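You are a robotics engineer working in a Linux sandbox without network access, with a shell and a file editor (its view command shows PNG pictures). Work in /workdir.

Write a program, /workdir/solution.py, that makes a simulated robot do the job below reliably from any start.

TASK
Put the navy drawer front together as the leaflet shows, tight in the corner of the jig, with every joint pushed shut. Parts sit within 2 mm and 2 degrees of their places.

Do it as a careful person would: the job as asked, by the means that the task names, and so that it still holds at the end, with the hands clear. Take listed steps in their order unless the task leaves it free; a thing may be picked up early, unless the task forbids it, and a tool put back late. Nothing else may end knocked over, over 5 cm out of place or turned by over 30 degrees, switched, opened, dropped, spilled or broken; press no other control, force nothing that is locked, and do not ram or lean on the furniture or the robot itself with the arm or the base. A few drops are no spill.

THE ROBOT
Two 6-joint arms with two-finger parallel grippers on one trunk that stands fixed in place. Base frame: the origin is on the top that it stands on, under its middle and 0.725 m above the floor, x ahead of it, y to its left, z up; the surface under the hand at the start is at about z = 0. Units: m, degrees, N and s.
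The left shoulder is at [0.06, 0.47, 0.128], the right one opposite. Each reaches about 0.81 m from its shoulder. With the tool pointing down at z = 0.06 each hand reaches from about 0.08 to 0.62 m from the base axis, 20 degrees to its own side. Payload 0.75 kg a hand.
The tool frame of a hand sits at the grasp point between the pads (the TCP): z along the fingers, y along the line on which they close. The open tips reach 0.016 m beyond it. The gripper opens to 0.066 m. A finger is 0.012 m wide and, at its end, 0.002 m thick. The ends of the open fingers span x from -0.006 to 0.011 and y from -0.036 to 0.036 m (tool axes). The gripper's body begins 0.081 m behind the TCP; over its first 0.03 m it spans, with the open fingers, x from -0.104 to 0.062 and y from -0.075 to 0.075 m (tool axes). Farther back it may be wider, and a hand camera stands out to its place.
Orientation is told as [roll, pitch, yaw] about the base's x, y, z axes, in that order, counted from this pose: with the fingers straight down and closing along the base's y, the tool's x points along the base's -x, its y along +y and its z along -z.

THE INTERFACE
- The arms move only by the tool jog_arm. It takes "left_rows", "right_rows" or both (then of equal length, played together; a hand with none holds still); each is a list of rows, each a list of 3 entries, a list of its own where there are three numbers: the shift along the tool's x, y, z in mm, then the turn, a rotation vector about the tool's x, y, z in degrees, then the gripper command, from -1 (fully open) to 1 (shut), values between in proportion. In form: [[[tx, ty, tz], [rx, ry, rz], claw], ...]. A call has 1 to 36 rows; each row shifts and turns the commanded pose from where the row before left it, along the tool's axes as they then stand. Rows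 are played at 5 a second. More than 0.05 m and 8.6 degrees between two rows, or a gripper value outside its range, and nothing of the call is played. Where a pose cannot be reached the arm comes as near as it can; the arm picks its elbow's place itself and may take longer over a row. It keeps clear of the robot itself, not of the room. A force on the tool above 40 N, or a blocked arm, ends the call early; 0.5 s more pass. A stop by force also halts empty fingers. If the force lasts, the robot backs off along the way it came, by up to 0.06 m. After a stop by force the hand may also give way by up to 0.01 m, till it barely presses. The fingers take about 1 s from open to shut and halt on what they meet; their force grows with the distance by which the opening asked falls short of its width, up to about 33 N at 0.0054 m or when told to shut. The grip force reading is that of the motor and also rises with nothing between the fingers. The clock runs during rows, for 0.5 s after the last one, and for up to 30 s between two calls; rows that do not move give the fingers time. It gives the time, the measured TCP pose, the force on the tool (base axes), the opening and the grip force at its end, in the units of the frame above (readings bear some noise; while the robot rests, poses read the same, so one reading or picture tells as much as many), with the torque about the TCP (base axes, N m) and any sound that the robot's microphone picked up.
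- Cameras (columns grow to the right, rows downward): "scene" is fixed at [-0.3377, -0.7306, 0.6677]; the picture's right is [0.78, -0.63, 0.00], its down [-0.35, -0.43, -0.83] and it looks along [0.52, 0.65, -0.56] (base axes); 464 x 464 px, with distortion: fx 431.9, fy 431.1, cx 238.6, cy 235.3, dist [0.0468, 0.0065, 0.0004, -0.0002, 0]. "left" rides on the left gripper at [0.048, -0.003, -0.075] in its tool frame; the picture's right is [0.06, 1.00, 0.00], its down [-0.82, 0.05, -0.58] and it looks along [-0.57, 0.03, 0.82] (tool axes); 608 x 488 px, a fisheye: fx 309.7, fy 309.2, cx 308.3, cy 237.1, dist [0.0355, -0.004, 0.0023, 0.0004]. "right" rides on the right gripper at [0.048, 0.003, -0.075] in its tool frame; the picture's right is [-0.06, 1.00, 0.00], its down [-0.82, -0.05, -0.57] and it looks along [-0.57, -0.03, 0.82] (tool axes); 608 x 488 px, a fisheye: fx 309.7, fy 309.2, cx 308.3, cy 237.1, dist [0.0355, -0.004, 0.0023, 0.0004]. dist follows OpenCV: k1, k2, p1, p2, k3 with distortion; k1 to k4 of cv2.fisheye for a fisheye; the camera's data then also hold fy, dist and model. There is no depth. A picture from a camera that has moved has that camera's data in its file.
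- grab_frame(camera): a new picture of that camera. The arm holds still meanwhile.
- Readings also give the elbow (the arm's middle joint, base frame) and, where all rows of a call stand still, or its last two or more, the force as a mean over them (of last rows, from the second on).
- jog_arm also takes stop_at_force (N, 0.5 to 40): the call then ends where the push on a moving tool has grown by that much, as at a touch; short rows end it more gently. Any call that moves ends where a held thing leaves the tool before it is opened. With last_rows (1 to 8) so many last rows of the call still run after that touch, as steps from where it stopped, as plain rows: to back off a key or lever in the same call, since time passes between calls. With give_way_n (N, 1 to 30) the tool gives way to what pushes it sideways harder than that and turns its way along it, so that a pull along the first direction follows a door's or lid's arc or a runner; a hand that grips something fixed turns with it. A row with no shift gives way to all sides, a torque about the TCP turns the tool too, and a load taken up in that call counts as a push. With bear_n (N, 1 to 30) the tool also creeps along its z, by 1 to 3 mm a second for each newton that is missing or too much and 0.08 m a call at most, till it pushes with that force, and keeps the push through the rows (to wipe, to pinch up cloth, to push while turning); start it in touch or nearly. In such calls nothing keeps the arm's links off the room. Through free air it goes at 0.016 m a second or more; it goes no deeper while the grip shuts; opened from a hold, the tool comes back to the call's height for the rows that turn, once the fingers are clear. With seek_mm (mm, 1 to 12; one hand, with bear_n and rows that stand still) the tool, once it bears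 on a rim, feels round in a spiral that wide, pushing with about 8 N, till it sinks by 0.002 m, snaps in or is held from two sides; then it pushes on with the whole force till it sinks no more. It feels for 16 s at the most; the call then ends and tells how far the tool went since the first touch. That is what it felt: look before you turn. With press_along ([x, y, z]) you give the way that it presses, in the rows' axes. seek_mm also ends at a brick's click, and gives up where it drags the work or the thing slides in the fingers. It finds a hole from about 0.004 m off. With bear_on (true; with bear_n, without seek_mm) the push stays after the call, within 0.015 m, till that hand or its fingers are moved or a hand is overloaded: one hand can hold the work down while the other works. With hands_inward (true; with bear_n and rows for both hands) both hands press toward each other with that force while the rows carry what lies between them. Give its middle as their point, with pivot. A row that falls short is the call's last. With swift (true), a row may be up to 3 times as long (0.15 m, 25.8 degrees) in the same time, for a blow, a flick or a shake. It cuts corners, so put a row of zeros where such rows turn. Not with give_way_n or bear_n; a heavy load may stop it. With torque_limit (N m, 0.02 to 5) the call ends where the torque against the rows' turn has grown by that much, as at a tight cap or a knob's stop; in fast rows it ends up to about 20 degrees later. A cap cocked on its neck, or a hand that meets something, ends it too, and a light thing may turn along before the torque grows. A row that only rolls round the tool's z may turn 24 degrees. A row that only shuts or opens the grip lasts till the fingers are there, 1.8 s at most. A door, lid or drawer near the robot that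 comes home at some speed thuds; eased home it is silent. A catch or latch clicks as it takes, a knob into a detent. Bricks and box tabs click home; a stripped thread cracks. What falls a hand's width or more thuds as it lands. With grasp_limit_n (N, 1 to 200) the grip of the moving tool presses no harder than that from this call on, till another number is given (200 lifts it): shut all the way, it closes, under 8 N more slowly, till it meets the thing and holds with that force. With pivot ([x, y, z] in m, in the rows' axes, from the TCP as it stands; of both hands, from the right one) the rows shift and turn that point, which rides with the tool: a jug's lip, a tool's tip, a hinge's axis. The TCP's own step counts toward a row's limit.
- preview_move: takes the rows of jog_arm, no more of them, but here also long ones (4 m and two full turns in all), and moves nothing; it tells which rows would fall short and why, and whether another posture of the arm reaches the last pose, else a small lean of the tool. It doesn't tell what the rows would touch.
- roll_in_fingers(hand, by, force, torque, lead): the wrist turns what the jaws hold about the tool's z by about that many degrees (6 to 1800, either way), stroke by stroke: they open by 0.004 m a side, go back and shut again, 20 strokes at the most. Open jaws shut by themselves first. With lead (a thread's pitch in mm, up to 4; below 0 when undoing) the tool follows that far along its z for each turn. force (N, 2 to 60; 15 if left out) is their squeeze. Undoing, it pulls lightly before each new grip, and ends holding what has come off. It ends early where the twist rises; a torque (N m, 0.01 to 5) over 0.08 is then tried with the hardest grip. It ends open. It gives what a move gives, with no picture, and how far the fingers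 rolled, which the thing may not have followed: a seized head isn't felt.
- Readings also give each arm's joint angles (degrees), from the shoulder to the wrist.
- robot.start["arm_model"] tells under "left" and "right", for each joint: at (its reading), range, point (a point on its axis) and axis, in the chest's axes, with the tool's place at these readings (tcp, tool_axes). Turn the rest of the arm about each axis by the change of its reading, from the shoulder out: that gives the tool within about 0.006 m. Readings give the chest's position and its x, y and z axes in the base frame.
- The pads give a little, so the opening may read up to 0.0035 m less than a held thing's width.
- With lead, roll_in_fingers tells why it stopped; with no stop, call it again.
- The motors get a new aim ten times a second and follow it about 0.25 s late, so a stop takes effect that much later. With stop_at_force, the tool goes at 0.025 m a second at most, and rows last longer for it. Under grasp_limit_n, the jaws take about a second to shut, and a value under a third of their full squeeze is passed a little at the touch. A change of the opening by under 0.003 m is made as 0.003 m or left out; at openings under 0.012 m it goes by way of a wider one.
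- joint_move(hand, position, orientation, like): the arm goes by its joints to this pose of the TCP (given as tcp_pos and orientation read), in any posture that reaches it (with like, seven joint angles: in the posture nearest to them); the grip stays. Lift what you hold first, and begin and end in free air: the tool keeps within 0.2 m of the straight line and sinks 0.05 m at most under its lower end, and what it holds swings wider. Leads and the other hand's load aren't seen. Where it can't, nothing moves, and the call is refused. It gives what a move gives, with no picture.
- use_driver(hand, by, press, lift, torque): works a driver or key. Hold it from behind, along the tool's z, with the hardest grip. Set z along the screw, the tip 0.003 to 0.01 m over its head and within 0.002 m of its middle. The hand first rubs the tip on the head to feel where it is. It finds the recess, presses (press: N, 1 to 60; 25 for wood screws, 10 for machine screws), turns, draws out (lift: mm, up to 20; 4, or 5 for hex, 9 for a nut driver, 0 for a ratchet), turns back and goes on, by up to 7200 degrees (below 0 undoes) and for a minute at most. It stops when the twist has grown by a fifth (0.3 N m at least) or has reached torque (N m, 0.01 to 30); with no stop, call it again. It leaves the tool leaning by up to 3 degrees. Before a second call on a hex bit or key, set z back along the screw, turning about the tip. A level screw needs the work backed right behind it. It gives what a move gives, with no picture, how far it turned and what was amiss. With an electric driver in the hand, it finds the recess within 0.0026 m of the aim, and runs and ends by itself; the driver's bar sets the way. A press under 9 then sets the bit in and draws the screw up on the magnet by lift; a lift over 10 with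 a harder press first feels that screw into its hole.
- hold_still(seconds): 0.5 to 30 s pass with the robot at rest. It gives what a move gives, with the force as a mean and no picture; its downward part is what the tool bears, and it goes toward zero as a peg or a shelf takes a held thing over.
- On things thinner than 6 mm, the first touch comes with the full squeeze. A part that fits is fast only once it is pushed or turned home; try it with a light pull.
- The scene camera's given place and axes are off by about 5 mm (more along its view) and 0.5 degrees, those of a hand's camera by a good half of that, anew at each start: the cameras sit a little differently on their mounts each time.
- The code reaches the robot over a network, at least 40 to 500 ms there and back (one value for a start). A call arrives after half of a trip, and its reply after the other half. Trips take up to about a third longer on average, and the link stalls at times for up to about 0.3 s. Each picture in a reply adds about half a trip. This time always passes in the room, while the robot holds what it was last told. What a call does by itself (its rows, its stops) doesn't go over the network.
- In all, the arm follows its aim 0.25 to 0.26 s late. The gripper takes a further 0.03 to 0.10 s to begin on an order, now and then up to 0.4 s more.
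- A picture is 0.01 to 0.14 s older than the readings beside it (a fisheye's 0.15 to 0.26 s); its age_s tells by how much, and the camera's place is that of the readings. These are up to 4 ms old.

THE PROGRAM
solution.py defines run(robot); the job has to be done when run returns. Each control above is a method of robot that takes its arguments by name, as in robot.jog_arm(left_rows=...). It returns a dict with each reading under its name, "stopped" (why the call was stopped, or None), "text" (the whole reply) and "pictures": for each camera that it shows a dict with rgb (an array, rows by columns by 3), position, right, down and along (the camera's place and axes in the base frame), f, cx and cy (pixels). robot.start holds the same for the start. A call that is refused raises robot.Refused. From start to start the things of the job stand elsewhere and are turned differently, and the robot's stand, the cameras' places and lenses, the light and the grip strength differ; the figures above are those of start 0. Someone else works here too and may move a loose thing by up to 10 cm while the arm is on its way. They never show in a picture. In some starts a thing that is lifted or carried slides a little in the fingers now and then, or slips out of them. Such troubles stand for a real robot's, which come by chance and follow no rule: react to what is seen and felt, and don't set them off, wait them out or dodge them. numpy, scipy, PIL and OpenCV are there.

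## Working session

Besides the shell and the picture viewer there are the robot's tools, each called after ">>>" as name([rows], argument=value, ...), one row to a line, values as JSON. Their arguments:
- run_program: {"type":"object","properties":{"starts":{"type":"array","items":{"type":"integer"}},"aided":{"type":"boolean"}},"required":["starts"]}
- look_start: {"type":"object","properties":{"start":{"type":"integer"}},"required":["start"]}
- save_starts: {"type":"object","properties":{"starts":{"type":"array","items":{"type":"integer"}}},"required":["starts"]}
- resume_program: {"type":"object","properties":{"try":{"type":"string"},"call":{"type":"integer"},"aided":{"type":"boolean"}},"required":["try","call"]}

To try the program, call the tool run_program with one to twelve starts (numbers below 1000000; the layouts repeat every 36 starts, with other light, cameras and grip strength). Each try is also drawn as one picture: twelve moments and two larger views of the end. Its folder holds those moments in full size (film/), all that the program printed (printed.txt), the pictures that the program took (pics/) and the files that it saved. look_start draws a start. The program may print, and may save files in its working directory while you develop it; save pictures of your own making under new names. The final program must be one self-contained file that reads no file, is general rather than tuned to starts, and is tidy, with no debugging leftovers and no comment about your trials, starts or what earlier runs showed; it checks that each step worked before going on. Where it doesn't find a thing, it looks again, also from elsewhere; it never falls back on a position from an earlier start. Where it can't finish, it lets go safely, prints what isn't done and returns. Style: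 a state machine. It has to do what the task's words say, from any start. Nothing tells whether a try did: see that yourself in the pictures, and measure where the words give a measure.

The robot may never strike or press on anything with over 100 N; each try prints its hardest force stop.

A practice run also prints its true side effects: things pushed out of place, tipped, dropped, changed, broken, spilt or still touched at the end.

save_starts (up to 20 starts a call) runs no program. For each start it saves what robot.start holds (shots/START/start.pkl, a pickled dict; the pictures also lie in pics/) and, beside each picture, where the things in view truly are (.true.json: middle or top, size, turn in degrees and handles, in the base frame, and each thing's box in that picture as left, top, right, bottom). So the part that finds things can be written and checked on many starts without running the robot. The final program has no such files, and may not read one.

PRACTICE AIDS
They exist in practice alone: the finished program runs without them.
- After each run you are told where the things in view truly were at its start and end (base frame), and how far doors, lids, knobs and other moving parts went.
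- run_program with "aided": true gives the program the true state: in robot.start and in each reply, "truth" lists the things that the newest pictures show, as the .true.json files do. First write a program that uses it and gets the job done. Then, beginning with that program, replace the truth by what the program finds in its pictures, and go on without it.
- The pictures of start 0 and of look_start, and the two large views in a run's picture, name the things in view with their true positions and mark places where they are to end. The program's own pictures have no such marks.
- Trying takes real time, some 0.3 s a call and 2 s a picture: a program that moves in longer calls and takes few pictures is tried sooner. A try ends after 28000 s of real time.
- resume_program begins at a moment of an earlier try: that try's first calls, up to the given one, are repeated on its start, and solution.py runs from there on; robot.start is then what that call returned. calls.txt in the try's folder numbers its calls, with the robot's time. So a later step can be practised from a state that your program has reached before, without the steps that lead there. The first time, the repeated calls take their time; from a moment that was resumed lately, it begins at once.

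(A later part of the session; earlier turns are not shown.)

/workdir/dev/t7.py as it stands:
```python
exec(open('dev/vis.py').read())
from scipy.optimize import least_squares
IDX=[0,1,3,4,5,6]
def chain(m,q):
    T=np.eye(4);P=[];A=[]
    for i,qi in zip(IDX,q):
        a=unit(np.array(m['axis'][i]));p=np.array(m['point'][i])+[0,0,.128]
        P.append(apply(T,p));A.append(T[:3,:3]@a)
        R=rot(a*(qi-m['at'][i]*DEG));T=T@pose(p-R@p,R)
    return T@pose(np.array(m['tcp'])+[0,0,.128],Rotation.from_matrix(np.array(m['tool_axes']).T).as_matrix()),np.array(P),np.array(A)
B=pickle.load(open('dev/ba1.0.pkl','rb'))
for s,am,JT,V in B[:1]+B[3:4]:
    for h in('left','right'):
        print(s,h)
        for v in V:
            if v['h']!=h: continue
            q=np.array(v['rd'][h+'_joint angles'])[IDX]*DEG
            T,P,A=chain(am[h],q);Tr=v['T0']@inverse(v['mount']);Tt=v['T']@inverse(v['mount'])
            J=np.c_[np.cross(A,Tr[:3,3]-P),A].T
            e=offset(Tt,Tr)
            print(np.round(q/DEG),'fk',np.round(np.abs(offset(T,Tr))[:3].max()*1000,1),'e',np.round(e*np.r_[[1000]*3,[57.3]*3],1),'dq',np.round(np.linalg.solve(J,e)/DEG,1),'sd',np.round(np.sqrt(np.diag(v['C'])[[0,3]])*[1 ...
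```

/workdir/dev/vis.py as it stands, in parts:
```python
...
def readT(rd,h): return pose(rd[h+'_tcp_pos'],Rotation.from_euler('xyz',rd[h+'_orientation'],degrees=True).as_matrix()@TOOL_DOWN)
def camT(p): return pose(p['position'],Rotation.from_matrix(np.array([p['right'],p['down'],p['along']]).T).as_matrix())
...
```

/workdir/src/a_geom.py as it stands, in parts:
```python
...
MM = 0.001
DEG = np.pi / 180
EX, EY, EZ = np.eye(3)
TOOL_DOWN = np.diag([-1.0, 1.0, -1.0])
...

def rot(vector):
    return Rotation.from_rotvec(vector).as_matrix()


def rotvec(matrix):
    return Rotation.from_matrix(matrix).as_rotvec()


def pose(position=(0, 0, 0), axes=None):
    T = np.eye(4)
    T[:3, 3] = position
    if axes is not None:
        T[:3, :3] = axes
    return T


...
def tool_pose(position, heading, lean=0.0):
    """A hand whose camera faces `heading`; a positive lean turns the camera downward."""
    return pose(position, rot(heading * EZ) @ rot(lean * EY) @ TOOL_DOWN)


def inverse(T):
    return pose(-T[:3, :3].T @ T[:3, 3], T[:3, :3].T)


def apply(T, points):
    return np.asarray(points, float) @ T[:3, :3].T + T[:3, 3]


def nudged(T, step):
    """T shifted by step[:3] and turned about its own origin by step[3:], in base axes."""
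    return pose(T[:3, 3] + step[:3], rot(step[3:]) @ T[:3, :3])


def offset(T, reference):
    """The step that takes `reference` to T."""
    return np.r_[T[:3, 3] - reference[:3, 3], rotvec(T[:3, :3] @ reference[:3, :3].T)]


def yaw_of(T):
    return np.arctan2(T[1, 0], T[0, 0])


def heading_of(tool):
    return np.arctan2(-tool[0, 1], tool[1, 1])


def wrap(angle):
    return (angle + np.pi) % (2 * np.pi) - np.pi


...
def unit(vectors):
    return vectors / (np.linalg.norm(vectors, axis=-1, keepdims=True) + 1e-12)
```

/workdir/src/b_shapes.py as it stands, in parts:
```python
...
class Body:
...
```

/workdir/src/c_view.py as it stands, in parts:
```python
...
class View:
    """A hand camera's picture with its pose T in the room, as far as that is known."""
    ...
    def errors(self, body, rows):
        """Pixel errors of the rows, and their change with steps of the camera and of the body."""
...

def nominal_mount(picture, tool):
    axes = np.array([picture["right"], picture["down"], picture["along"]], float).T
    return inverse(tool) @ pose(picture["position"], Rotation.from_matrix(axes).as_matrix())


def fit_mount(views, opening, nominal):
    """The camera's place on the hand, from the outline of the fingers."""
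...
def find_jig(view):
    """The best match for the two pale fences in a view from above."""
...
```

View /workdir/v/a.png

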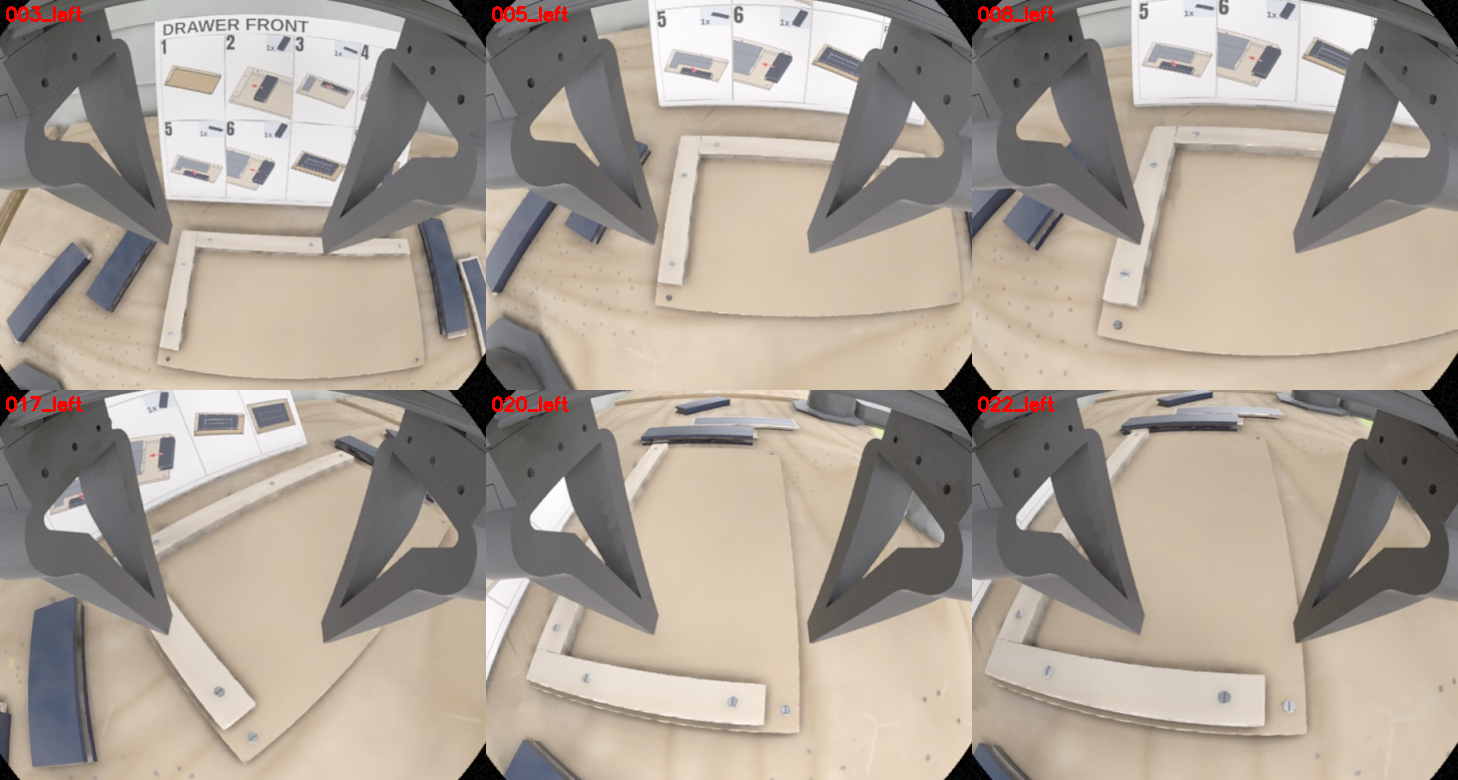

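```bash
cd /workdir; cat > dev/t9.py <<'E'
exec(open('dev/vis.py').read())
import json
for s in range(36):
    st=pickle.load(open(f'shots/{s}/start.pkl','rb'))
    tr=json.load(open(f'shots/{s}/pics/000_scene.true.json'))['things']
    for h in('left','right'): tr+=json.load(open(f'shots/{s}/pics/000_{h}.true.json'))['things']
    lf=[t for t in tr if t['name']=='leaflet']
    out=[]
    for h in('left','right'):
        p=st['pictures'][h];nom=nominal_mount(p,readT(st,h))
        v=View(p,nom,0.066);v.T=camT(p)
        sc,T=find_jig(v);out.append(f'{h[0]} {sc:4.1f} ({T[0,3]:.3f},{T[1,3]:.3f},{yaw_of(T)/DEG:3.0f}) tcp {np.round(st[h+"_tcp_pos"],2)}')
    print(s,*out,lf[0]['centre'][:2],lf[0]['yaw'])
E
OMP_NUM_THREADS=1 python3 dev/t9.py
```

```text
0 l  9.9 (-0.008,0.140, -8) tcp [0.34 0.08 0.21] r 10.6 (0.316,0.111, 12) tcp [ 0.35 -0.22  0.24] [0.463, -0.041] -82.0
1 l 24.8 (0.408,0.226, -2) tcp [0.33 0.14 0.27] r 18.1 (0.405,0.242,  0) tcp [ 0.27 -0.1   0.27] [0.602, 0.106] -90.0
2 l 22.6 (0.414,0.192, -4) tcp [0.34 0.1  0.21] r 13.5 (0.034,-0.237, 16) tcp [ 0.3  -0.18  0.24] [0.652, 0.141] -90.0
3 l 22.0 (0.399,0.239,  2) tcp [0.32 0.15 0.21] r 13.5 (-0.027,-0.133,  0) tcp [ 0.34 -0.08  0.21] [0.614, 0.098] -90.0
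4 l 26.0 (0.384,0.239, -2) tcp [0.31 0.18 0.28] r 12.0 (0.436,-0.232, -6) tcp [ 0.32 -0.14  0.21] [0.586, 0.152] -91.0
5 l 24.0 (0.410,0.146, -2) tcp [0.35 0.05 0.21] r 13.0 (0.591,-0.288,  8) tcp [ 0.3  -0.3   0.28] [0.622, -0.077] -98.0
6 l 24.1 (0.407,0.154,  2) tcp [0.35 0.05 0.21] r 11.8 (0.424,0.157, -6) tcp [ 0.36 -0.21  0.21] [0.606, 0.039] -87.0
7 l 18.8 (0.434,0.148, -4) tcp [0.29 0.02 0.21] r 15.5 (0.403,-0.357, -2) tcp [ 0.35 -0.28  0.26] [0.589, -0.048] -90.0
8 l 21.6 (0.408,0.147,  2) tcp [0.34 0.09 0.21] r 11.9 (0.378,0.143,  2) tcp [ 0.31 -0.28  0.29] [0.633, 0.061] -90.0
9 l 23.1 (0.412,0.136, -2) tcp [0.35 0.07 0.21] r 13.1 (0.472,-0.309, -2) tcp [ 0.33 -0.26  0.24] [0.627, 0.013] -97.0
10 l 26.0 (0.403,0.240,  0) tcp [0.37 0.2  0.21] r 13.1 (0.385,0.214,  2) tcp [ 0.32 -0.14  0.25] [0.631, 0.031] -93.0
11 l 24.5 (0.405,0.148, -2) tcp [0.35 0.06 0.21] r 19.8 (0.423,0.140, -2) tcp [ 0.29 -0.2   0.28] [0.592, -0.114] -90.0
12 l 18.3 (0.411,0.081, -2) tcp [0.29 0.01 0.21] r 21.0 (0.423,0.070,  0) tcp [ 0.28 -0.22  0.3 ] [0.616, -0.083] -82.0
13 l 28.1 (0.369,0.192, -2) tcp [0.33 0.11 0.21] r 15.9 (0.402,0.199, -8) tcp [ 0.36 -0.21  0.21] [0.55, 0.069] -80.0
14 l 23.6 (0.368,0.112,  0) tcp [0.29 0.02 0.23] r 20.2 (0.379,0.076, -4) tcp [ 0.33 -0.31  0.27] [0.601, -0.123] -90.0
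15 l 23.8 (0.410,0.130,  0) tcp [0.35 0.03 0.21] r 13.9 (0.439,0.132, -6) tcp [ 0.38 -0.24  0.21] [0.643, 0.039] -89.0
16 l 30.4 (0.363,0.147, -2) tcp [0.35 0.07 0.24] r 17.4 (0.376,0.162, -6) tcp [ 0.36 -0.21  0.21] [0.551, 0.059] -90.0
17 l 24.6 (0.407,0.133, -2) tcp [0.34 0.07 0.21] r 19.2 (0.404,0.108, -2) tcp [ 0.28 -0.22  0.3 ] [0.62, -0.062] -84.0
18 l 19.4 (0.425,0.107,  0) tcp [ 0.29 -0.01  0.22] r 21.9 (0.435,0.092, -4) tcp [ 0.32 -0.31  0.33] [0.616, 0.014] -95.0
19 l 27.2 (0.390,0.130,  0) tcp [0.34 0.08 0.23] r 14.8 (0.382,0.127,  4) tcp [ 0.36 -0.21  0.22] [0.645, -0.069] -92.0
20 l 23.0 (0.416,0.135,  2) tcp [0.35 0.04 0.21] r 24.4 (0.375,0.185,  0) tcp [ 0.3  -0.19  0.3 ] [0.586, -0.003] -81.0
21 l 27.8 (0.400,0.232,  0) tcp [0.37 0.19 0.21] r  9.6 (0.617,-0.016, 10) tcp [ 0.33 -0.12  0.21] [0.582, 0.16] -98.0
22 l  6.7 (0.556,-0.363,  2) tcp [0.39 0.47 0.2 ] r 28.2 (0.375,0.077, -2) tcp [ 0.31 -0.28  0.3 ] [0.561, -0.153] -86.0
23 l 23.7 (0.388,0.229,  6) tcp [0.33 0.12 0.21] r 13.5 (0.368,-0.157, -6) tcp [ 0.31 -0.16  0.26] [0.621, 0.107] -90.0
24 l 24.3 (0.395,0.217,  0) tcp [0.32 0.14 0.26] r 13.2 (-0.027,-0.159,  2) tcp [ 0.32 -0.16  0.28] [0.626, 0.073] -88.0
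25 l 29.5 (0.363,0.095, -4) tcp [0.35 0.03 0.21] r 18.3 (0.433,-0.365,  0) tcp [ 0.35 -0.42  0.27] [0.601, -0.084] -91.0
26 l 23.2 (0.420,0.240,  0) tcp [0.36 0.2  0.21] r 10.8 (0.382,-0.207,  2) tcp [ 0.33 -0.11  0.21] [0.594, 0.101] -91.0
27 l 24.1 (0.410,0.144,  2) tcp [0.35 0.04 0.21] r 12.4 (0.395,0.161,  2) tcp [ 0.32 -0.27  0.29] [0.576, 0.08] -92.0
28 l 20.2 (0.424,0.243, -2) tcp [0.32 0.14 0.21] r 10.3 (0.420,-0.213,  2) tcp [ 0.33 -0.12  0.21] [0.612, 0.1] -99.0
29 l 30.3 (0.308,0.234, -2) tcp [0.29 0.2  0.27] r 19.7 (0.295,0.228,  2) tcp [ 0.33 -0.12  0.25] [0.504, 0.205] -95.0
30 l 23.4 (0.418,0.150,  2) tcp [0.35 0.07 0.24] r 15.1 (0.375,-0.339, -4) tcp [ 0.34 -0.24  0.22] [0.629, -0.111] -86.0
31 l 23.1 (0.394,0.249,  2) tcp [0.32 0.14 0.21] r 10.6 (-0.028,-0.095,  4) tcp [ 0.34 -0.1   0.21] [0.635, 0.067] -86.0
32 l 23.6 (0.405,0.262,  0) tcp [0.32 0.15 0.24] r 12.0 (-0.033,-0.091, -2) tcp [ 0.33 -0.12  0.21] [0.639, 0.113] -92.0
33 l 23.0 (0.403,0.127,  0) tcp [0.34 0.08 0.21] r 18.8 (0.398,0.137,  0) tcp [ 0.28 -0.22  0.3 ] [0.625, -0.065] -91.0
34 l 23.3 (0.420,0.247,  0) tcp [0.37 0.19 0.21] r 17.4 (0.390,0.214,  2) tcp [ 0.33 -0.11  0.25] [0.637, 0.126] -87.0
35 l 24.4 (0.393,0.172,  0) tcp [0.35 0.05 0.21] r  9.6 (0.421,0.184, -4) tcp [ 0.36 -0.21  0.21] [0.602, -0.007] -97.0
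```

```bash
cd /workdir; cat dev/t8.py; head -c 1500 runs/006_start1/calls.txt; ls runs/006_start1; python3 - <<'E'
import pickle
LOG,st=pickle.load(open('/workdir/runs/006_start1/log.pkl','rb'))
print(LOG[3][2]['text']); print(LOG[3][1]['text'][:600])
E
```

```text
exec(open('dev/t7.py').read().split("B=pickle")[0])
import re
B=pickle.load(open('dev/ba1.0.pkl','rb'))
rows=[]
for s,am,JT,V in B:
    G={}
    last={}
    for l in open(f'runs/006_start{s}/printed.txt'):
        m=re.match(r"(\w+) (\(.*\)) t (\S+) .* J (\[.*?\])",l)
        if not m: continue
        _,p,o=eval(m[2],{'array':np.array,'np':np});q=np.array(eval(m[4]))[IDX]*DEG
        G[(m[1],float(m[3]))]=(pose(p,Rotation.from_euler('xyz',o,degrees=True).as_matrix()@TOOL_DOWN),last.get(m[1],q));last[m[1]]=q
    for v in V:
        h=v['h'];rd=v['rd'];q=np.array(rd[h+'_joint angles'])[IDX]*DEG
        T,P,A=chain(am[h],q);Tr=readT(rd,h);J=np.c_[np.cross(A,Tr[:3,3]-P),A].T
        Tc,qp=G[(h,rd['t'])]
        lag=np.linalg.solve(J,offset(Tc,Tr));tau=J.T@np.r_[rd[h+'_force'],rd[h+'_ft_torque']]
        grav=np.cross(Tr[:3,3]-0.1*Tr[:3,2]-P,-EZ);grav=(grav*A).sum(1)
        e=offset(v['T']@inverse(v['mount']),v['T0']@inverse(v['mount']))
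        rows.append(dict(s=s,h=h,q=q,mv=q-qp,lag=lag,tau=tau,grav=grav,J=J,e=e,sc=v['sc'],C=v['C'],arm=v['T'][:3,3]-Tr[:3,3]))
for j in range(6):
    out=[]
    for key in sorted(set((r['s'],r['h']) for r in rows)):
        R=[r for r in rows if (r['s'],r['h'])==key and abs(r['mv'][j])>1*DEG]
        if len(R)<2: continue
        out.append(np.median([r['lag'][j]*np.sign(r['mv'][j]) for r in R])/DEG)
    lag=np.array([r['lag'][j] for r in rows]);tau=np.array([r['tau'][j] for r in rows])
    print(j,'lag',np.array(out),'kp',-(lag@tau)/(lag@lag),np.corrcoef(lag,tau)[0,1])
for r in rows[16:32]: print('mv',np.round(r['mv']/DEG,1),'lag',r['lag']/DEG,'tau',r['tau'])
keys=sorted(set((r['s'],r['h']) for r in rows))
for name,feat in (('none',lambda r:[]),('dir',lambda r:[np.clip(r['mv']/(0.7*DEG),-1,1)]),('lag',lambda r:[r['lag']/DEG]),('lag+grav',lambda r:[r['lag']/DEG,r['grav']*np.r_[0,1,1,1,1,0]]),('all',lambda r:[r['lag']/DEG,np.clip(r['mv']/(0.7*DEG),-1,1),r['grav']*np.r_[0,1,1,1,1,0]])):
    A=[];b=[];W=np.r_[[1000/1.5]*3,[57.3/.25]*3]
    for r in rows:
        if r['sc']<0.8: continue
        X=np.zeros((6,6*len(keys)));k=keys.index((r['s'],r['h']));X[:,6*k:6*k+6]=r['J']
        A.append(W[:,None]*np.hstack([r['J']*f for f in feat(r)]+[X])*DEG);b.append(W*r['e'])
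    A=np.vstack(A);b=np.concatenate(b);x=np.linalg.solve(A.T@A+1e-2*np.eye(A.shape[1]),A.T@b);res=(A@x-b).reshape(-1,6)/W*np.r_[[1000]*3,[57.3]*3]
    print(name,'rms',res.std(0),x[:-6*len(keys)].reshape(-1,6).tolist() and np.round(x[:-6*len(keys)].reshape(-1,6),2).tolist(),'offset sd',x[-6*len(keys):].reshape(-1,6).std(0),'mean',x[-6*len(keys):].reshape(-1,6).mean(0))
1 2.8 s jog_arm
2 3.6 s jog_arm
3 3.6 s grab_frame
4 4.9 s jog_arm
5 5.0 s grab_frame
6 6.2 s jog_arm
7 6.3 s grab_frame
8 8.3 s jog_arm
9 8.4 s grab_frame
10 10.4 s jog_arm
11 10.5 s grab_frame
12 11.8 s jog_arm
13 11.8 s grab_frame
14 16.5 s jog_arm
15 16.6 s grab_frame
16 18.6 s jog_arm
17 18.7 s grab_frame
18 19.7 s jog_arm
19 19.8 s grab_frame
20 20.8 s jog_arm
21 20.9 s grab_frame
22 23.9 s jog_arm
23 24.0 s grab_frame
24 27.2 s jog_arm
25 29.8 s jog_arm
26 29.9 s grab_frame
27 31.1 s jog_arm
28 31.2 s grab_frame
29 32.6 s jog_arm
30 32.7 s grab_frame
31 34.0 s jog_arm
32 34.0 s grab_frame
33 36.3 s jog_arm
34 38.9 s jog_arm
35 38.9 s grab_frame
36 40.2 s jog_arm
37 40.3 s grab_frame
38 41.5 s jog_arm
39 41.6 s grab_frame
40 43.7 s jog_arm
41 43.8 s grab_frame
42 45.8 s jog_arm
43 45.9 s grab_frame
44 47.0 s jog_arm
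45 47.0 s grab_frame
46 51.7 s jog_arm
47 51.7 s grab_frame
48 53.8 s jog_arm
49 53.9 s grab_frame
50 54.9 s jog_arm
51 55.0 s grab_frame
52 56.0 s jog_arm
53 56.1 s grab_frame
54 59.1 s jog_arm
55 59.2 s grab_frame
56 62.2 s jog_arm
57 64.8 s jog_arm
58 64.9 s grab_frame
59 66.1 s jog_arm
60 66.2 s grab_frame
61 68.2 s jog_arm
62 68.3 s grab_frame
63 69.6 s jog_arm
64 69.6 s grab_frame
65 71.1 s jog_arm
66 71.2 s grab_frame
67 72.5 s jog_arm
68 72.6 s grab_frame
calls.txt
film
film.png
log.pkl
pics
printed.txt
solution.py
t: 8.3
left_tcp_pos: [0.2746, 0.1864, 0.0978]
left_orientation: [0.3, -0.1, 44.7]
left_force: [4.7, -3.9, -0.5]
left_ft_torque: [0.09, 0.04, -0.09]
left_opening: 0.066
left_finger_force: 0.0
left_joint angles: [52.9, 4.7, 0.0, 109.8, 0.0, 65.8, 97.6]
left_elbow: [0.111, 0.4029, 0.4221]
right_tcp_pos: [0.2498, -0.4199, 0.2791]
right_orientation: [0.6, 0.0, 0.1]
right_force: [2.3, 2.0, 1.5]
right_ft_torque: [-0.06, -0.05, -0.1]
right_opening: 0.066
right_finger_force: 0.1
right_joint angles: [14.2, -29.9, 0.0, 108.2, 0.6, 101.6, 14.2]
right_elbow: [-0.0348, -0.4939, 0.4179]
left joints allow a turn about the tool's z of: [270.0, -70.0]
chest position: [0.0001, 0.0, 0.128]
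chest axes: [[1.0, 0.0, 0.0], [0.0, 1.0, 0.0], [0.0, 0.0, 1.0]]
taken
```

```bash
cd /workdir; OMP_NUM_THREADS=1 python3 dev/t8.py | cut -c1-220
```

```text
0 lag [0.27 0.25 0.26 0.19 0.25 0.28 0.23 0.22 0.26 0.25 0.3  0.26] kp 17.44791476617764 -0.3547250927426244
1 lag [0.51 0.47 0.4  0.46 0.42 0.57 0.63 0.33 0.69 0.53 0.53 0.62] kp 13.667923566112439 -0.21102839475832985
2 lag [0.36 0.46 0.35 0.47 0.33 0.65 0.56 0.36 0.14 0.4  0.31 0.5 ] kp 82.66704185413799 -0.6217951072443862
3 lag [ 0.33  0.25  0.35 -0.01  0.24  0.3   0.37  0.35  0.38 -0.2   0.2   0.11] kp -0.7564107535161168 0.04808385552265594
4 lag [0.08 0.21 0.08 0.28 0.1  0.22 0.13 0.17 0.03 0.23 0.03 0.23] kp -13.333518533842055 0.08258221627438715
5 lag [0.54 0.4  0.41 0.34 0.42 0.42 0.29 0.48 0.43 0.46 0.54 0.62] kp 5.729335307801254 -0.7306939142337979
mv [-3.1 12.5 -0.2 13.2 -5.1 -0.4] lag [-0.29 -0.09  0.41  0.21 -0.53 -0.4 ] tau [ 0.56  0.73  2.38 -0.06  2.08  0.06]
mv [  4.3   5.5   3.4 -12.9 -16.6   1.5] lag [ 0.21  0.15  0.72 -0.3  -0.46  0.41] tau [ 0.14 -0.74 -0.29  0.05  0.12 -0.1 ]
mv [ 0.8  0.1  1.5 -0.5 -0.6 46. ] lag [ 0.35 -1.    1.14  0.1  -0.71  0.45] tau [-0.26 -0.34 -1.68 -0.13 -1.49 -0.1 ]
mv [ 2.1  3.2 -6.7  0.   3.2 47.2] lag [ 0.31 -0.33  0.83  0.11 -0.78  0.22] tau [-0.47  1.1   2.44 -0.21  1.97 -0.07]
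mv [ -4.7 -11.   21.3   0.   -9.8  -4.3] lag [ 0.12 -1.29  0.67  0.07 -0.23 -0.39] tau [-0.03  0.24 -1.91  0.04 -1.77  0.09]
mv [   0.    -0.3    0.5    0.2    0.2 -135. ] lag [ 0.13 -0.99  0.23 -0.09 -0.37 -0.35] tau [ 0.07  1.15  0.23 -0.02 -0.34  0.01]
mv [  0.    0.   -0.1  -0.3   0.1 -44.8] lag [ 0.11 -0.91  0.22  0.2  -0.43 -0.43] tau [0.03 0.64 0.5  0.04 0.08 0.04]
mv [ 0.1  0.7  4.1  0.  -6.5 -0.3] lag [ 0.08  0.4   0.46  0.15 -0.24 -0.26] tau [ 0.24 -0.33 -0.05  0.1   0.15  0.04]
mv [-0.1 -1.3 -6.   0.   9.2  0. ] lag [ 0.12 -0.97 -0.7   0.12  0.28 -0.2 ] tau [ 0.01  1.46  0.57 -0.03 -0.31  0.03]
mv [ -1.6   1.1  -4.4   0.1   2.2 -81.5] lag [-0.33  0.12  0.02  0.09 -0.43 -0.64] tau [0.31 0.34 2.1  0.19 1.69 0.08]
mv [-50.8 -33.5  48.1   0.9 -14.7  -7.5] lag [ 0.31 -0.77 -0.02 -0.83  0.2   0.51] tau [-0.11  0.07 -1.48 -0.07 -1.07  0.05]
mv [ -2.9   0.2  14.7   0.2 -15.9  -3.4] lag [ 0.14  0.32  0.1  -1.09 -0.03  0.87] tau [ 0.06 -0.58 -0.73  0.06 -0.16  0.06]
mv [ 34.2  13.8 -34.4  -0.5  21.   81.5] lag [ 0.43  0.63 -0.91 -0.5   0.19  0.7 ] tau [-0.42  0.19  1.82 -0.32  1.25 -0.07]
mv [  2.9   0.5  14.2   0.  -15.3   3. ] lag [ 0.43  0.47  0.46 -0.54 -0.29  0.63] tau [ 0.15 -0.63 -0.47  0.04 -0.   -0.06]
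mv [ -3.4 -21.1  13.1   0.    8.6  -9. ] lag [ 0.08 -0.46  0.24 -0.52  0.21 -0.09] tau [ 0.36  0.08 -1.84  0.2  -1.32  0.04]
mv [  3.    0.8  14.6   0.1 -16.1   2.7] lag [ 0.52  0.72  0.2  -0.51 -0.19  0.68] tau [-0.02 -0.37 -0.35 -0.06  0.05 -0.08]
none rms [1.7  2.43 2.38 0.29 0.39 0.38] [] offset sd [1.1  0.72 0.89 2.7  1.37 2.28] mean [ 0.38  0.07 -0.37 -0.9   0.14  0.24]
dir rms [1.73 2.34 2.17 0.29 0.38 0.34] [[-0.1, -0.1, -0.17, -0.09, -0.14, -0.24]] offset sd [1.11 0.72 0.89 2.7  1.37 2.27] mean [ 0.38  0.04 -0.28 -0.9   0.09  0.24]
lag rms [1.67 2.29 2.12 0.3  0.38 0.35] [[-0.15, -0.17, -0.24, -0.31, -0.44, -0.36]] offset sd [1.1  0.72 0.89 2.68 1.37 2.28] mean [ 0.39  0.03 -0.36 -0.92  0.14  0.26]
lag+grav rms [1.64 2.29 2.14 0.3  0.35 0.35] [[-0.18, -0.16, -0.22, -0.26, -0.43, -0.36], [0.0, 0.35, 1.4, 17.42, 20.3, 0.0]] offset sd [1.1  0.72 0.89 2.69 1.37 2.28] mean [ 0.39 -0.13 -0.75 -0.89  0.17  0.25]
all rms [1.64 2.21 2.11 0.29 0.35 0.34] [[0.13, -0.15, -0.19, -0.19, -0.32, -0.07], [-0.14, -0.02, -0.09, 0.0, -0.14, -0.21], [0.0, 0.3, 2.48, 20.23, 24.79, 0.0]] offset sd [1.11 0.72 0.89 2.69 1.37 2.28] mean [ 0.39 -0.
```

```bash
cd /workdir; cat > dev/t10.py <<'E'
exec(open('dev/t7.py').read().split("B=pickle")[0])
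import re
B=pickle.load(open('dev/ba1.0.pkl','rb'))
for s,am,JT,V in B:
  st=pickle.load(open(f'runs/006_start{s}/log.pkl','rb'))[1]
  for h in('left','right'):
    T0=readT(st,h);last=np.array(st[h+'_joint angles'])[IDX]*DEG;D=[];Tp=T0
    for l in open(f'runs/006_start{s}/printed.txt'):
        m=re.match(r"(\w+) (\(.*\)) t (\S+) (\[.*?\]) (\[.*?\]) .* J (\[.*?\])",l)
        if not m or m[1]!=h: continue
        _,p,o=eval(m[2],{'array':np.array,'np':np});q=np.array(eval(m[6]))[IDX]*DEG
        f=lambda p,o:pose(p,Rotation.from_euler('xyz',o,degrees=True).as_matrix()@TOOL_DOWN)
        Tc=f(p,o);Tr=f(eval(m[4]),eval(m[5]))
        T,P,A=chain(am[h],q);J=np.c_[np.cross(A,Tr[:3,3]-P),A].T
        d=offset(Tc,Tp);Tp=Tc
        d*=min(1,0.03/(np.linalg.norm(d[:3])+1e-9),0.3/(np.linalg.norm(d[3:])+1e-9))
        v=np.linalg.solve(J,d)
        grav=(np.cross(Tr[:3,3]-0.1*Tr[:3,2]-P,-EZ)*A).sum(1)
        D.append((Tc,Tr,J,v,grav));last=q
    def res(x):
        G=nudged(T0,x[:6])@inverse(T0);r=[]
        for Tc,Tr,J,v,g in D:
            r.append((np.linalg.solve(J,offset(G@Tc,Tr))-x[6:12]*np.sign(v)-np.r_[0,x[12:14],0,0,0]*g)/DEG*(np.abs(v)>1*DEG))
        return np.r_[np.ravel(r),x[12:14]*3]
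    o=least_squares(res,np.zeros(14),loss='soft_l1',f_scale=0.1)
    print(s,h[0],'G',o.x[:3]*1000,o.x[3:6]/DEG,'start',np.array(st[h+'_orientation']),'L',o.x[6:12]/DEG,'g',o.x[12:14]/DEG,'rms',o.fun[:-2].reshape(-1,6).std(0))
E
OMP_NUM_THREADS=1 python3 dev/t10.py | cut -c1-250
```

```text
1 l G [-0.37  0.48 11.15] [-1.22 -1.11 -0.03] start [ 0.9  0.8 -0.3] L [0.37 0.54 0.63 0.4  0.23 0.62] g [-2.26 -3.08] rms [0.07 0.17 0.11 0.   0.18 0.18]
1 r G [ 0.17 -1.21  9.5 ] [ 1.31 -0.66 -0.14] start [-1.   0.6  0.4] L [0.18 0.63 0.56 0.32 0.15 0.37] g [-2.25 -2.41] rms [0.22 0.16 0.23 0.01 0.16 0.17]
2 l G [-0.77  0.74  9.29] [-1.12 -0.68  0.02] start [ 1.1  0.8 -0.4] L [0.24 0.57 0.66 0.36 0.24 0.52] g [-2.3  -1.48] rms [0.16 0.13 0.12 0.   0.18 0.2 ]
2 r G [1.49 0.31 7.56] [ 0.93 -0.91  0.07] start [-0.8  0.7  0.4] L [0.2  0.49 0.52 0.37 0.24 0.41] g [-1.33 -2.74] rms [0.14 0.3  0.28 0.   0.19 0.18]
6 l G [-1.39  0.68 13.48] [-1.38 -1.06 -0.01] start [ 1.2  0.8 -0.5] L [0.27 0.51 0.5  0.32 0.29 0.33] g [-2.93 -1.52] rms [0.07 0.07 0.18 0.   0.16 0.12]
6 r G [-0.7  -1.51  3.91] [ 0.29 -0.62  0.03] start [-0.7  1.   0.3] L [0.31 0.53 0.72 0.32 0.31 0.41] g [-1.92 -0.12] rms [0.1  0.2  0.22 0.02 0.2  0.16]
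8 l G [-0.04 -0.48 12.52] [-1.45 -0.89  0.01] start [ 1.1  0.8 -0.4] L [0.29 0.58 0.59 0.42 0.25 0.41] g [-2.46 -2.54] rms [0.02 0.13 0.1  0.01 0.1  0.16]
8 r G [ 0.04 -0.08  4.19] [ 0.57 -0.73  0.06] start [-0.6  0.8  0.2] L [0.2  0.67 0.54 0.39 0.26 0.44] g [-1.94 -1.73] rms [0.06 0.17 0.27 0.   0.18 0.13]
9 l G [ 1.49 -0.2  10.88] [-1.28 -0.92 -0.01] start [ 1.1  0.8 -0.4] L [0.27 0.68 0.44 0.43 0.16 0.43] g [-1.44 -3.61] rms [0.06 0.28 0.44 0.   0.3  0.16]
9 r G [-0.2  -0.43  4.64] [ 0.31 -0.63  0.03] start [-0.7  0.7  0.2] L [0.29 0.54 0.6  0.22 0.2  0.41] g [-1.86 -0.66] rms [0.14 0.25 0.4  0.01 0.22 0.19]
20 l G [ 0.26  0.36 14.51] [-1.39 -1.15  0.  ] start [ 1.1  0.8 -0.4] L [0.32 0.72 0.63 0.28 0.13 0.45] g [-2.28 -3.14] rms [0.15 0.14 0.2  0.   0.2  0.19]
20 r G [-1.05 -1.2   7.09] [ 0.83 -0.82  0.04] start [-0.6  0.8  0.4] L [0.28 0.55 0.67 0.43 0.34 0.54] g [-2.19 -1.85] rms [0.19 0.14 0.21 0.01 0.2  0.21]
```

```bash
cd /workdir
python3 - <<'E'
import re
p='/workdir/src/a_geom.py';s=open(p).read()
s=s.replace('''def rot(vector):
    return Rotation.from_rotvec(vector).as_matrix()


def rotvec(matrix):
    return Rotation.from_matrix(matrix).as_rotvec()
''','''def rot(vector):
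    return cv2.Rodrigues(np.asarray(vector, float))[0]


def rotvec(matrix):
    return Rotation.from_matrix(matrix).as_rotvec()


def frame_of(columns):
    """The true rotation nearest to three rounded axes."""
    return Rotation.from_matrix(np.array(columns, float).T).as_matrix()
''')
open(p,'w').write(s)
p='/workdir/src/c_view.py';s=open(p).read()
s=s.replace('''def nominal_mount(picture, tool):
    axes = np.array([picture["right"], picture["down"], picture["along"]], float).T
    return inverse(tool) @ pose(picture["position"], Rotation.from_matrix(axes).as_matrix())
''','''def camera_pose(picture):
    return pose(picture["position"], frame_of([picture["right"], picture["down"], picture["along"]]))
''')
open(p,'w').write(s)
E
cat >> dev/vis.py <<'E'
def nominal_mount(p,T): return inverse(T)@camera_pose(p)
E
cat > src/d_arm.py <<'E'


# ---------------------------------------------------------------- arms

JOINTS = [0, 1, 3, 4, 5, 6]
TRAIL = np.array([0.27, 0.58, 0.58, 0.36, 0.23, 0.44]) * DEG    # friction keeps a joint this far behind its command
SAG = np.array([0, 2.2, 2.2, 0, 0, 0]) * DEG                    # per metre of lever
PLAY = 0.14 * DEG
ZERO_ERROR = np.array([2.5, 1.2, 1.5, 3.0, 2.0, 3.0]) * DEG
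DRIFT = np.array([0.4, 0.4, 0.45, 0.5, 0.5, 0.5]) * DEG
FULL_OPENING = 66 * MM


class Trouble(Exception):
    """A step did not work."""


class Arm:
    """One arm. All poses that go in or out are true poses in the jig's frame.

    The readings are off by a shift, a zero error of each joint and a drift that changes with posture;
    a Kalman filter learns these from the pictures."""

    def __init__(self, robot, side):
        self.robot, self.side = robot, side
        start, model = robot.start, robot.start["arm_model"][side]
        chest = pose(start["chest position"], frame_of(start["chest axes"]))
        self.points = apply(chest, np.array(model["point"])[JOINTS])
        self.axes = unit(np.array(model["axis"])[JOINTS] @ chest[:3, :3].T)
        self.zero = np.array(model["at"])[JOINTS] * DEG
        self.limits = np.array(model["range"])[JOINTS] * DEG
        self.home = chest @ pose(model["tcp"], frame_of(model["tool_axes"]))
        self.slack = np.zeros(6)
        self.gap = FULL_OPENING
        self.forget(np.eye(4))
        self.read(start)
        self.mount = self.given_mount = inverse(self.chain(self.q)[0]) @ camera_pose(start["pictures"][side])

    # kinematics, in the robot's base frame

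    def chain(self, q):
        """The tool's pose at these joint angles, and its Jacobian."""
        T, points, axes = np.eye(4), [], []
        for point, axis, angle in zip(self.points, self.axes, q - self.zero):
            points.append(apply(T, point))
            axes.append(T[:3, :3] @ axis)
            turn = rot(axis * angle)
            T = T @ pose(point - turn @ point, turn)
        T = T @ self.home
        return T, np.c_[np.cross(axes, T[:3, 3] - points), axes].T

    def azimuth(self, T):
        x, y = T[:2, 3] - self.points[0, :2]
        return np.arctan2(y, x)

    def solve(self, T, q=None):
        """The joint angles for a pose, or None."""
        if q is None:
            q = np.array([-self.azimuth(T), 0, 90 * DEG, 0, 70 * DEG, wrap(heading_of(T) - self.azimuth(T))])
        for _ in range(25):
            here, jacobian = self.chain(q)
            error = offset(T, here)
            if np.abs(error).max() < 2e-5:
                return q
            step = np.linalg.solve(jacobian.T @ jacobian + 1e-6 * np.eye(6), jacobian.T @ error)
            q = q + step * min(1, 0.4 / np.abs(step).max())
        return None

    def command(self, q, slack):
        """The commanded pose that brings the joints to rest at q."""
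        return self.chain(q + TRAIL * slack + SAG * self.chain(q)[1][2])[0]

    # where the hand truly is

    def forget(self, jig):
        self.base = inverse(jig)
        self.errors = np.zeros(15)
        self.doubt = np.diag(np.r_[30 * MM, 30 * MM, 2 * MM, ZERO_ERROR, DRIFT] ** 2)
        self.seen_at = None

    @property
    def frame(self):
        return pose(self.errors[:3]) @ self.base

    @property
    def joint_error(self):
        return self.errors[3:9] + self.errors[9:]

    @property
    def tool(self):
        return self.frame @ self.chain(self.q + self.joint_error - PLAY * self.slack)[0]

    def read(self, reply):
        def reading(name):
            return np.array(reply[self.side + "_" + name], float)
        axes = Rotation.from_euler("xyz", reading("orientation"), degrees=True).as_matrix() @ TOOL_DOWN
        angles = reading("joint angles")[JOINTS] * DEG
        exact = self.solve(pose(reading("tcp_pos"), axes), angles)
        self.q = angles if exact is None else exact
        self.opening, self.force = float(reading("opening")), reading("force") @ self.base[:3, :3].T

    def snap(self):
        picture = self.robot.grab_frame(camera=self.side)["pictures"][self.side]
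        exact = self.solve(camera_pose(picture) @ inverse(self.given_mount), self.q)
        self.q = self.q if exact is None else exact
        return picture

    def view(self, picture):
        """The picture at the camera's expected pose, with the doubt about that pose."""
        if self.seen_at is not None:
            q, slack = self.seen_at
            keep = np.exp(-np.abs(self.q - q).max() / (40 * DEG) - 0.03 * np.abs(self.slack - slack) - 0.01)
            fade = np.r_[np.ones(9), keep]
            self.errors *= fade
            self.doubt = self.doubt * np.outer(fade, fade) + np.diag(np.r_[np.zeros(9), (1 - keep ** 2) * DRIFT ** 2])
        self.seen_at = self.q, self.slack
        view = View(picture, self.mount, self.opening)
        view.T = view.expected = self.tool @ self.mount
        jacobian = np.kron(np.eye(2), self.base[:3, :3]) @ self.chain(self.q + self.joint_error)[1]
        jacobian[:3] += np.cross(jacobian[3:].T, view.T[:3, 3] - self.tool[:3, 3]).T
        view.slope = np.c_[np.eye(6)[:, :3], jacobian, jacobian]
        view.doubt = view.slope @ self.doubt @ view.slope.T + np.diag(np.r_[[0.2 * MM] * 3, [0.03 * DEG] * 3] ** 2)
        return view

    def learn(self, view):
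        """Take over what a fitted view tells about the camera's pose."""
        gain = self.doubt @ view.slope.T @ np.linalg.inv(view.doubt)
        self.doubt = self.doubt - gain @ (view.doubt - view.spread) @ gain.T
        for _ in range(2):
            self.errors += gain @ offset(view.T, self.tool @ self.mount)

    # motion

    def posture(self, goal):
        """The joint readings for a pose if it is within reach, else None."""
        q = self.solve(inverse(self.frame) @ goal)
        return None if q is None else q - self.joint_error

    def leeway(self, goal):
        """How far the tightest joint is from its limit there; the stretched elbow counts as one."""
        q = self.posture(goal)
        if q is None:
            return -np.inf
        return min((q - self.limits[:, 0]).min(), (self.limits[:, 1] - q).min(), q[2] - 14 * DEG)

    def path(self, start, end, pace):
        """Joint angles along a straight line, with the wrist rolling the way that its limits allow."""
        ends = [self.chain(q)[0] for q in (start, end)]
        headings = [-q[0] + q[5] + wrap(heading_of(T) + q[0] - q[5]) for q, T in zip((start, end), ends)]
        rolls = [heading - self.azimuth(T) for heading, T in zip(headings, ends)]
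        tilts = [rot(-heading * EZ) @ T[:3, :3] for heading, T in zip(headings, ends)]
        line, tilt = ends[1][:3, 3] - ends[0][:3, 3], rotvec(tilts[1] @ tilts[0].T)
        turn = max(abs(headings[1] - headings[0]), abs(rolls[1] - rolls[0])) + np.linalg.norm(tilt)
        count = int(max(np.linalg.norm(line) / pace, turn / (6 * DEG))) + 1
        q, steps = start, []
        for share in np.arange(1, count + 1) / count:
            T = pose(ends[0][:3, 3] + share * line)
            heading = self.azimuth(T) + rolls[0] + share * (rolls[1] - rolls[0])
            T[:3, :3] = rot(heading * EZ) @ rot(share * tilt) @ tilts[0]
            q = self.solve(T, q)
            if q is None:
                raise Trouble(f"the {self.side} hand has no way to its goal")
            steps.append(q)
        return steps

    def rows(self, commands):
        rows = []
        for before, after in zip(commands, commands[1:]):
            step = inverse(before) @ after
            shift, turn = step[:3, 3] / MM, rotvec(step[:3, :3]) / DEG
            pieces = int(max(np.linalg.norm(shift) / 48, np.linalg.norm(turn) / 8.4)) + 1
            for piece in range(pieces):
                rows.append([(shift @ rot(turn * DEG * piece / pieces) / pieces).tolist(), (turn / pieces).tolist(), self.claw])
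        return rows

    @property
    def claw(self):
        return float(np.clip(1 - 2 * self.gap / FULL_OPENING, -1, 1))

    def still(self, count=1):
        return [[[0, 0, 0], [0, 0, 0], self.claw]] * count

    def play(self, rows, **options):
        for first in range(0, len(rows), 36):
            reply = self.robot.jog_arm(**{self.side + "_rows": rows[first:first + 36]}, **options)
            self.read(reply)
            if reply["stopped"]:
                break
        return reply["stopped"]

    def move(self, *goals, pace=30 * MM, boldness=1.0):
        """Go through the goals in straight lines, `pace` metres a row; gives the reason if it was stopped."""
        q = anchor = self.q
        slack = self.slack
        commands = [self.command(q, boldness * slack)]
        for goal in goals:
            end = self.posture(goal)
            if end is None:
                raise Trouble(f"the {self.side} hand cannot reach its goal")
            way = np.where(np.abs(end - q) > 0.12 * DEG, np.sign(end - q), slack)
            for q in self.path(q, end + PLAY * way, pace):
                moved = np.abs(q - anchor) > 0.12 * DEG
                slack, anchor = np.where(moved, np.sign(q - anchor), slack), np.where(moved, q, anchor)
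                commands.append(self.command(q, boldness * slack))
        self.slack = slack
        return self.play(self.rows(commands) + self.still())

    def miss(self, goal):
        return offset(goal, self.tool)

    def settle(self, goal, within=1.5 * MM, tries=3):
        """Small moves till the readings agree with the goal."""
        for _ in range(tries):
            miss = self.miss(goal)
            if np.linalg.norm(miss[:3]) < within and np.linalg.norm(miss[3:]) < 1 * DEG:
                break
            self.move(goal, pace=8 * MM, boldness=0.75)

    def grip(self, gap):
        self.gap = gap
        self.play(self.still(6))
E
cat > dev/build.py <<'E'
import sys,glob
src=''.join(open(f).read() for f in sorted(glob.glob('/workdir/src/[a-y]_*.py')))
for f in sys.argv[1:]: src+='\n\n'+open(f).read()
open('/workdir/solution.py','w').write(src)
compile(src,'s','exec');print(len(src.splitlines()),'lines')
E
cat > dev/hook.py <<'E'
import pickle as _pk, traceback as _tb
LOG=[];_txt=open('log.txt','w')
np.set_printoptions(precision=1,suppress=True,linewidth=250)
def say(*a): print(*a,file=_txt,flush=True)
def fmt(v): return np.r_[v[:3]/MM,v[3:]/DEG]
def fp(T): return np.r_[T[:3,3]/MM,yaw_of(T)/DEG]
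def ft(T): return np.r_[T[:3,3]/MM,heading_of(T)/DEG]
CALL=[0]
class Spy:
    def __init__(s,r): s.r=r;s.start=r.start;s.Refused=r.Refused;s.truth=r.start.get('truth')
    def jog_arm(s,**k):
        CALL[0]+=1;d=s.last=s.r.jog_arm(**k)
        if d['stopped']: say('  STOP',CALL[0],d['stopped'])
        extra=[l for l in d['text'].splitlines() if not l.startswith(('t:','left_','right_','chest','left joints','right joints'))]
        if extra: say('  TEXT',CALL[0],extra)
        return d
    def grab_frame(s,**k):
        CALL[0]+=1;d=s.r.grab_frame(**k);s.truth=d.get('truth');return d
    def __getattr__(s,n): return getattr(s.r,n)
_view=Arm.view
def view(self,picture):
    v=_view(self,picture)
    v.log=dict(call=CALL[0],side=self.side,picture={k:x for k,x in picture.items() if k!='rgb'},jpg=cv2.imencode('.png',np.asarray(picture['rgb']))[1],mount=self.mount,opening=self.opening,expected=v.T,doubt=v.doubt,q=self.q,slack=self.slack,frame=self.frame,truth=self.robot.truth,fits=[])
    LOG.append(v.log);return v
Arm.view=view
_fit=fit
def fit(view,bodies,*a,**k):
    b0=[b.T for b in bodies];T0=view.T
    r=_fit(view,bodies,*a,**k)
    if hasattr(view,'log'): view.log['fits'].append(dict(T0=T0,T=view.T,spread=view.spread,bodies=[(b.shape.name,t,b.T,b.sigma,b.rows.astype(np.float32),b.support) for b,t in zip(bodies,b0)]))
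    return r
_run=run
def run(robot):
    try: _run(Spy(robot))
    except Exception: say(_tb.format_exc());print(_tb.format_exc()[-600:])
    _pk.dump((LOG,{k:v for k,v in robot.start.items() if k!='pictures'}),open('log.pkl','wb'))
E
cat > dev/e1.py <<'E'
def jig_look(arm,tag):
    v=arm.view(arm.snap());J=Body(JIG,np.eye(4))
    fit(v,[J],v.doubt,(20,12,8,5,3,3))
    say(CALL[0],arm.side,tag,'innov',fmt(offset(v.T,v.expected)),'sup',round(J.support,2),J.seen)
    if J.support>0.5: arm.learn(v)
def mv(arm,goal,**k):
    arm.move(goal,**k);say(CALL[0],'  miss',fmt(arm.miss(goal)))
def run(robot):
    L,R=Arm(robot,'left'),Arm(robot,'right')
    for arm,other,g in((L,R,1),(R,L,-1)):
        other.move(other.frame@tool_pose((0.27,-0.42*g,0.27),0))
        pics=[robot.start['pictures'][arm.side]]
        mv(arm,tool_pose((0.27,0.03+0.05*g,0.26),0,-5*DEG))
        pics.append(arm.snap())
        arm.mount,qual=fit_mount([View(p,arm.mount,0.066) for p in pics],0.066,arm.given_mount)
        v=arm.view(pics[-1]);sc,T=find_jig(v);say(arm.side,'mount',fmt(offset(arm.mount,arm.given_mount)),round(qual,2),'jig',round(sc,1),fp(T))
        arm.forget(T)
        jig_look(arm,'first')
        y=-0.10 if g>0 else -0.24
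        for p,h,l in(((-0.10,y,0.16),0,5),((-0.10,y,0.13),90,0),((-0.09,y,0.13),-45,0),((-0.09,y,0.13),-90,0),((-0.08,y,0.08),0,0)):
            goal=tool_pose(p,h*DEG,l*DEG)
            if arm.leeway(goal)<0: say('skip',p,h);continue
            mv(arm,goal);jig_look(arm,(p,h,l))
        for d in((0,0,-10),(0,0,-10),(4,0,0),(0,4,0),(-3,-2,0),(0,0,3),(2,2,-8)):
            goal=nudged(arm.tool,np.r_[np.array(d)*MM,0,0,0]);mv(arm,goal,pace=8*MM,boldness=0.75);jig_look(arm,d)
        arm.move(nudged(arm.tool,np.r_[0,0,0.15,0,0,0]))
        for p,h,l in(((0.27,0.30,0.27),0,10),((0.25,0.36,0.27),-90,10),((0.32,0.36,0.27),90,10),((0.40,0.40,0.25),0,10),((0.26,0.28,0.27),-135,0)):
            goal=arm.frame@tool_pose((p[0],p[1]*g,p[2]),h*g*DEG,l*DEG)
            if arm.leeway(goal)<0: say('skip',p,h,arm.leeway(goal));continue
            mv(arm,goal);arm.view(arm.snap())
        say('errors',arm.errors[:3]/MM,arm.errors[3:]/DEG,'sd',np.sqrt(np.diag(arm.doubt))[3:9]/DEG)
E
python3 dev/build.py dev/e1.py dev/hook.py
```

```text
738 lines
```

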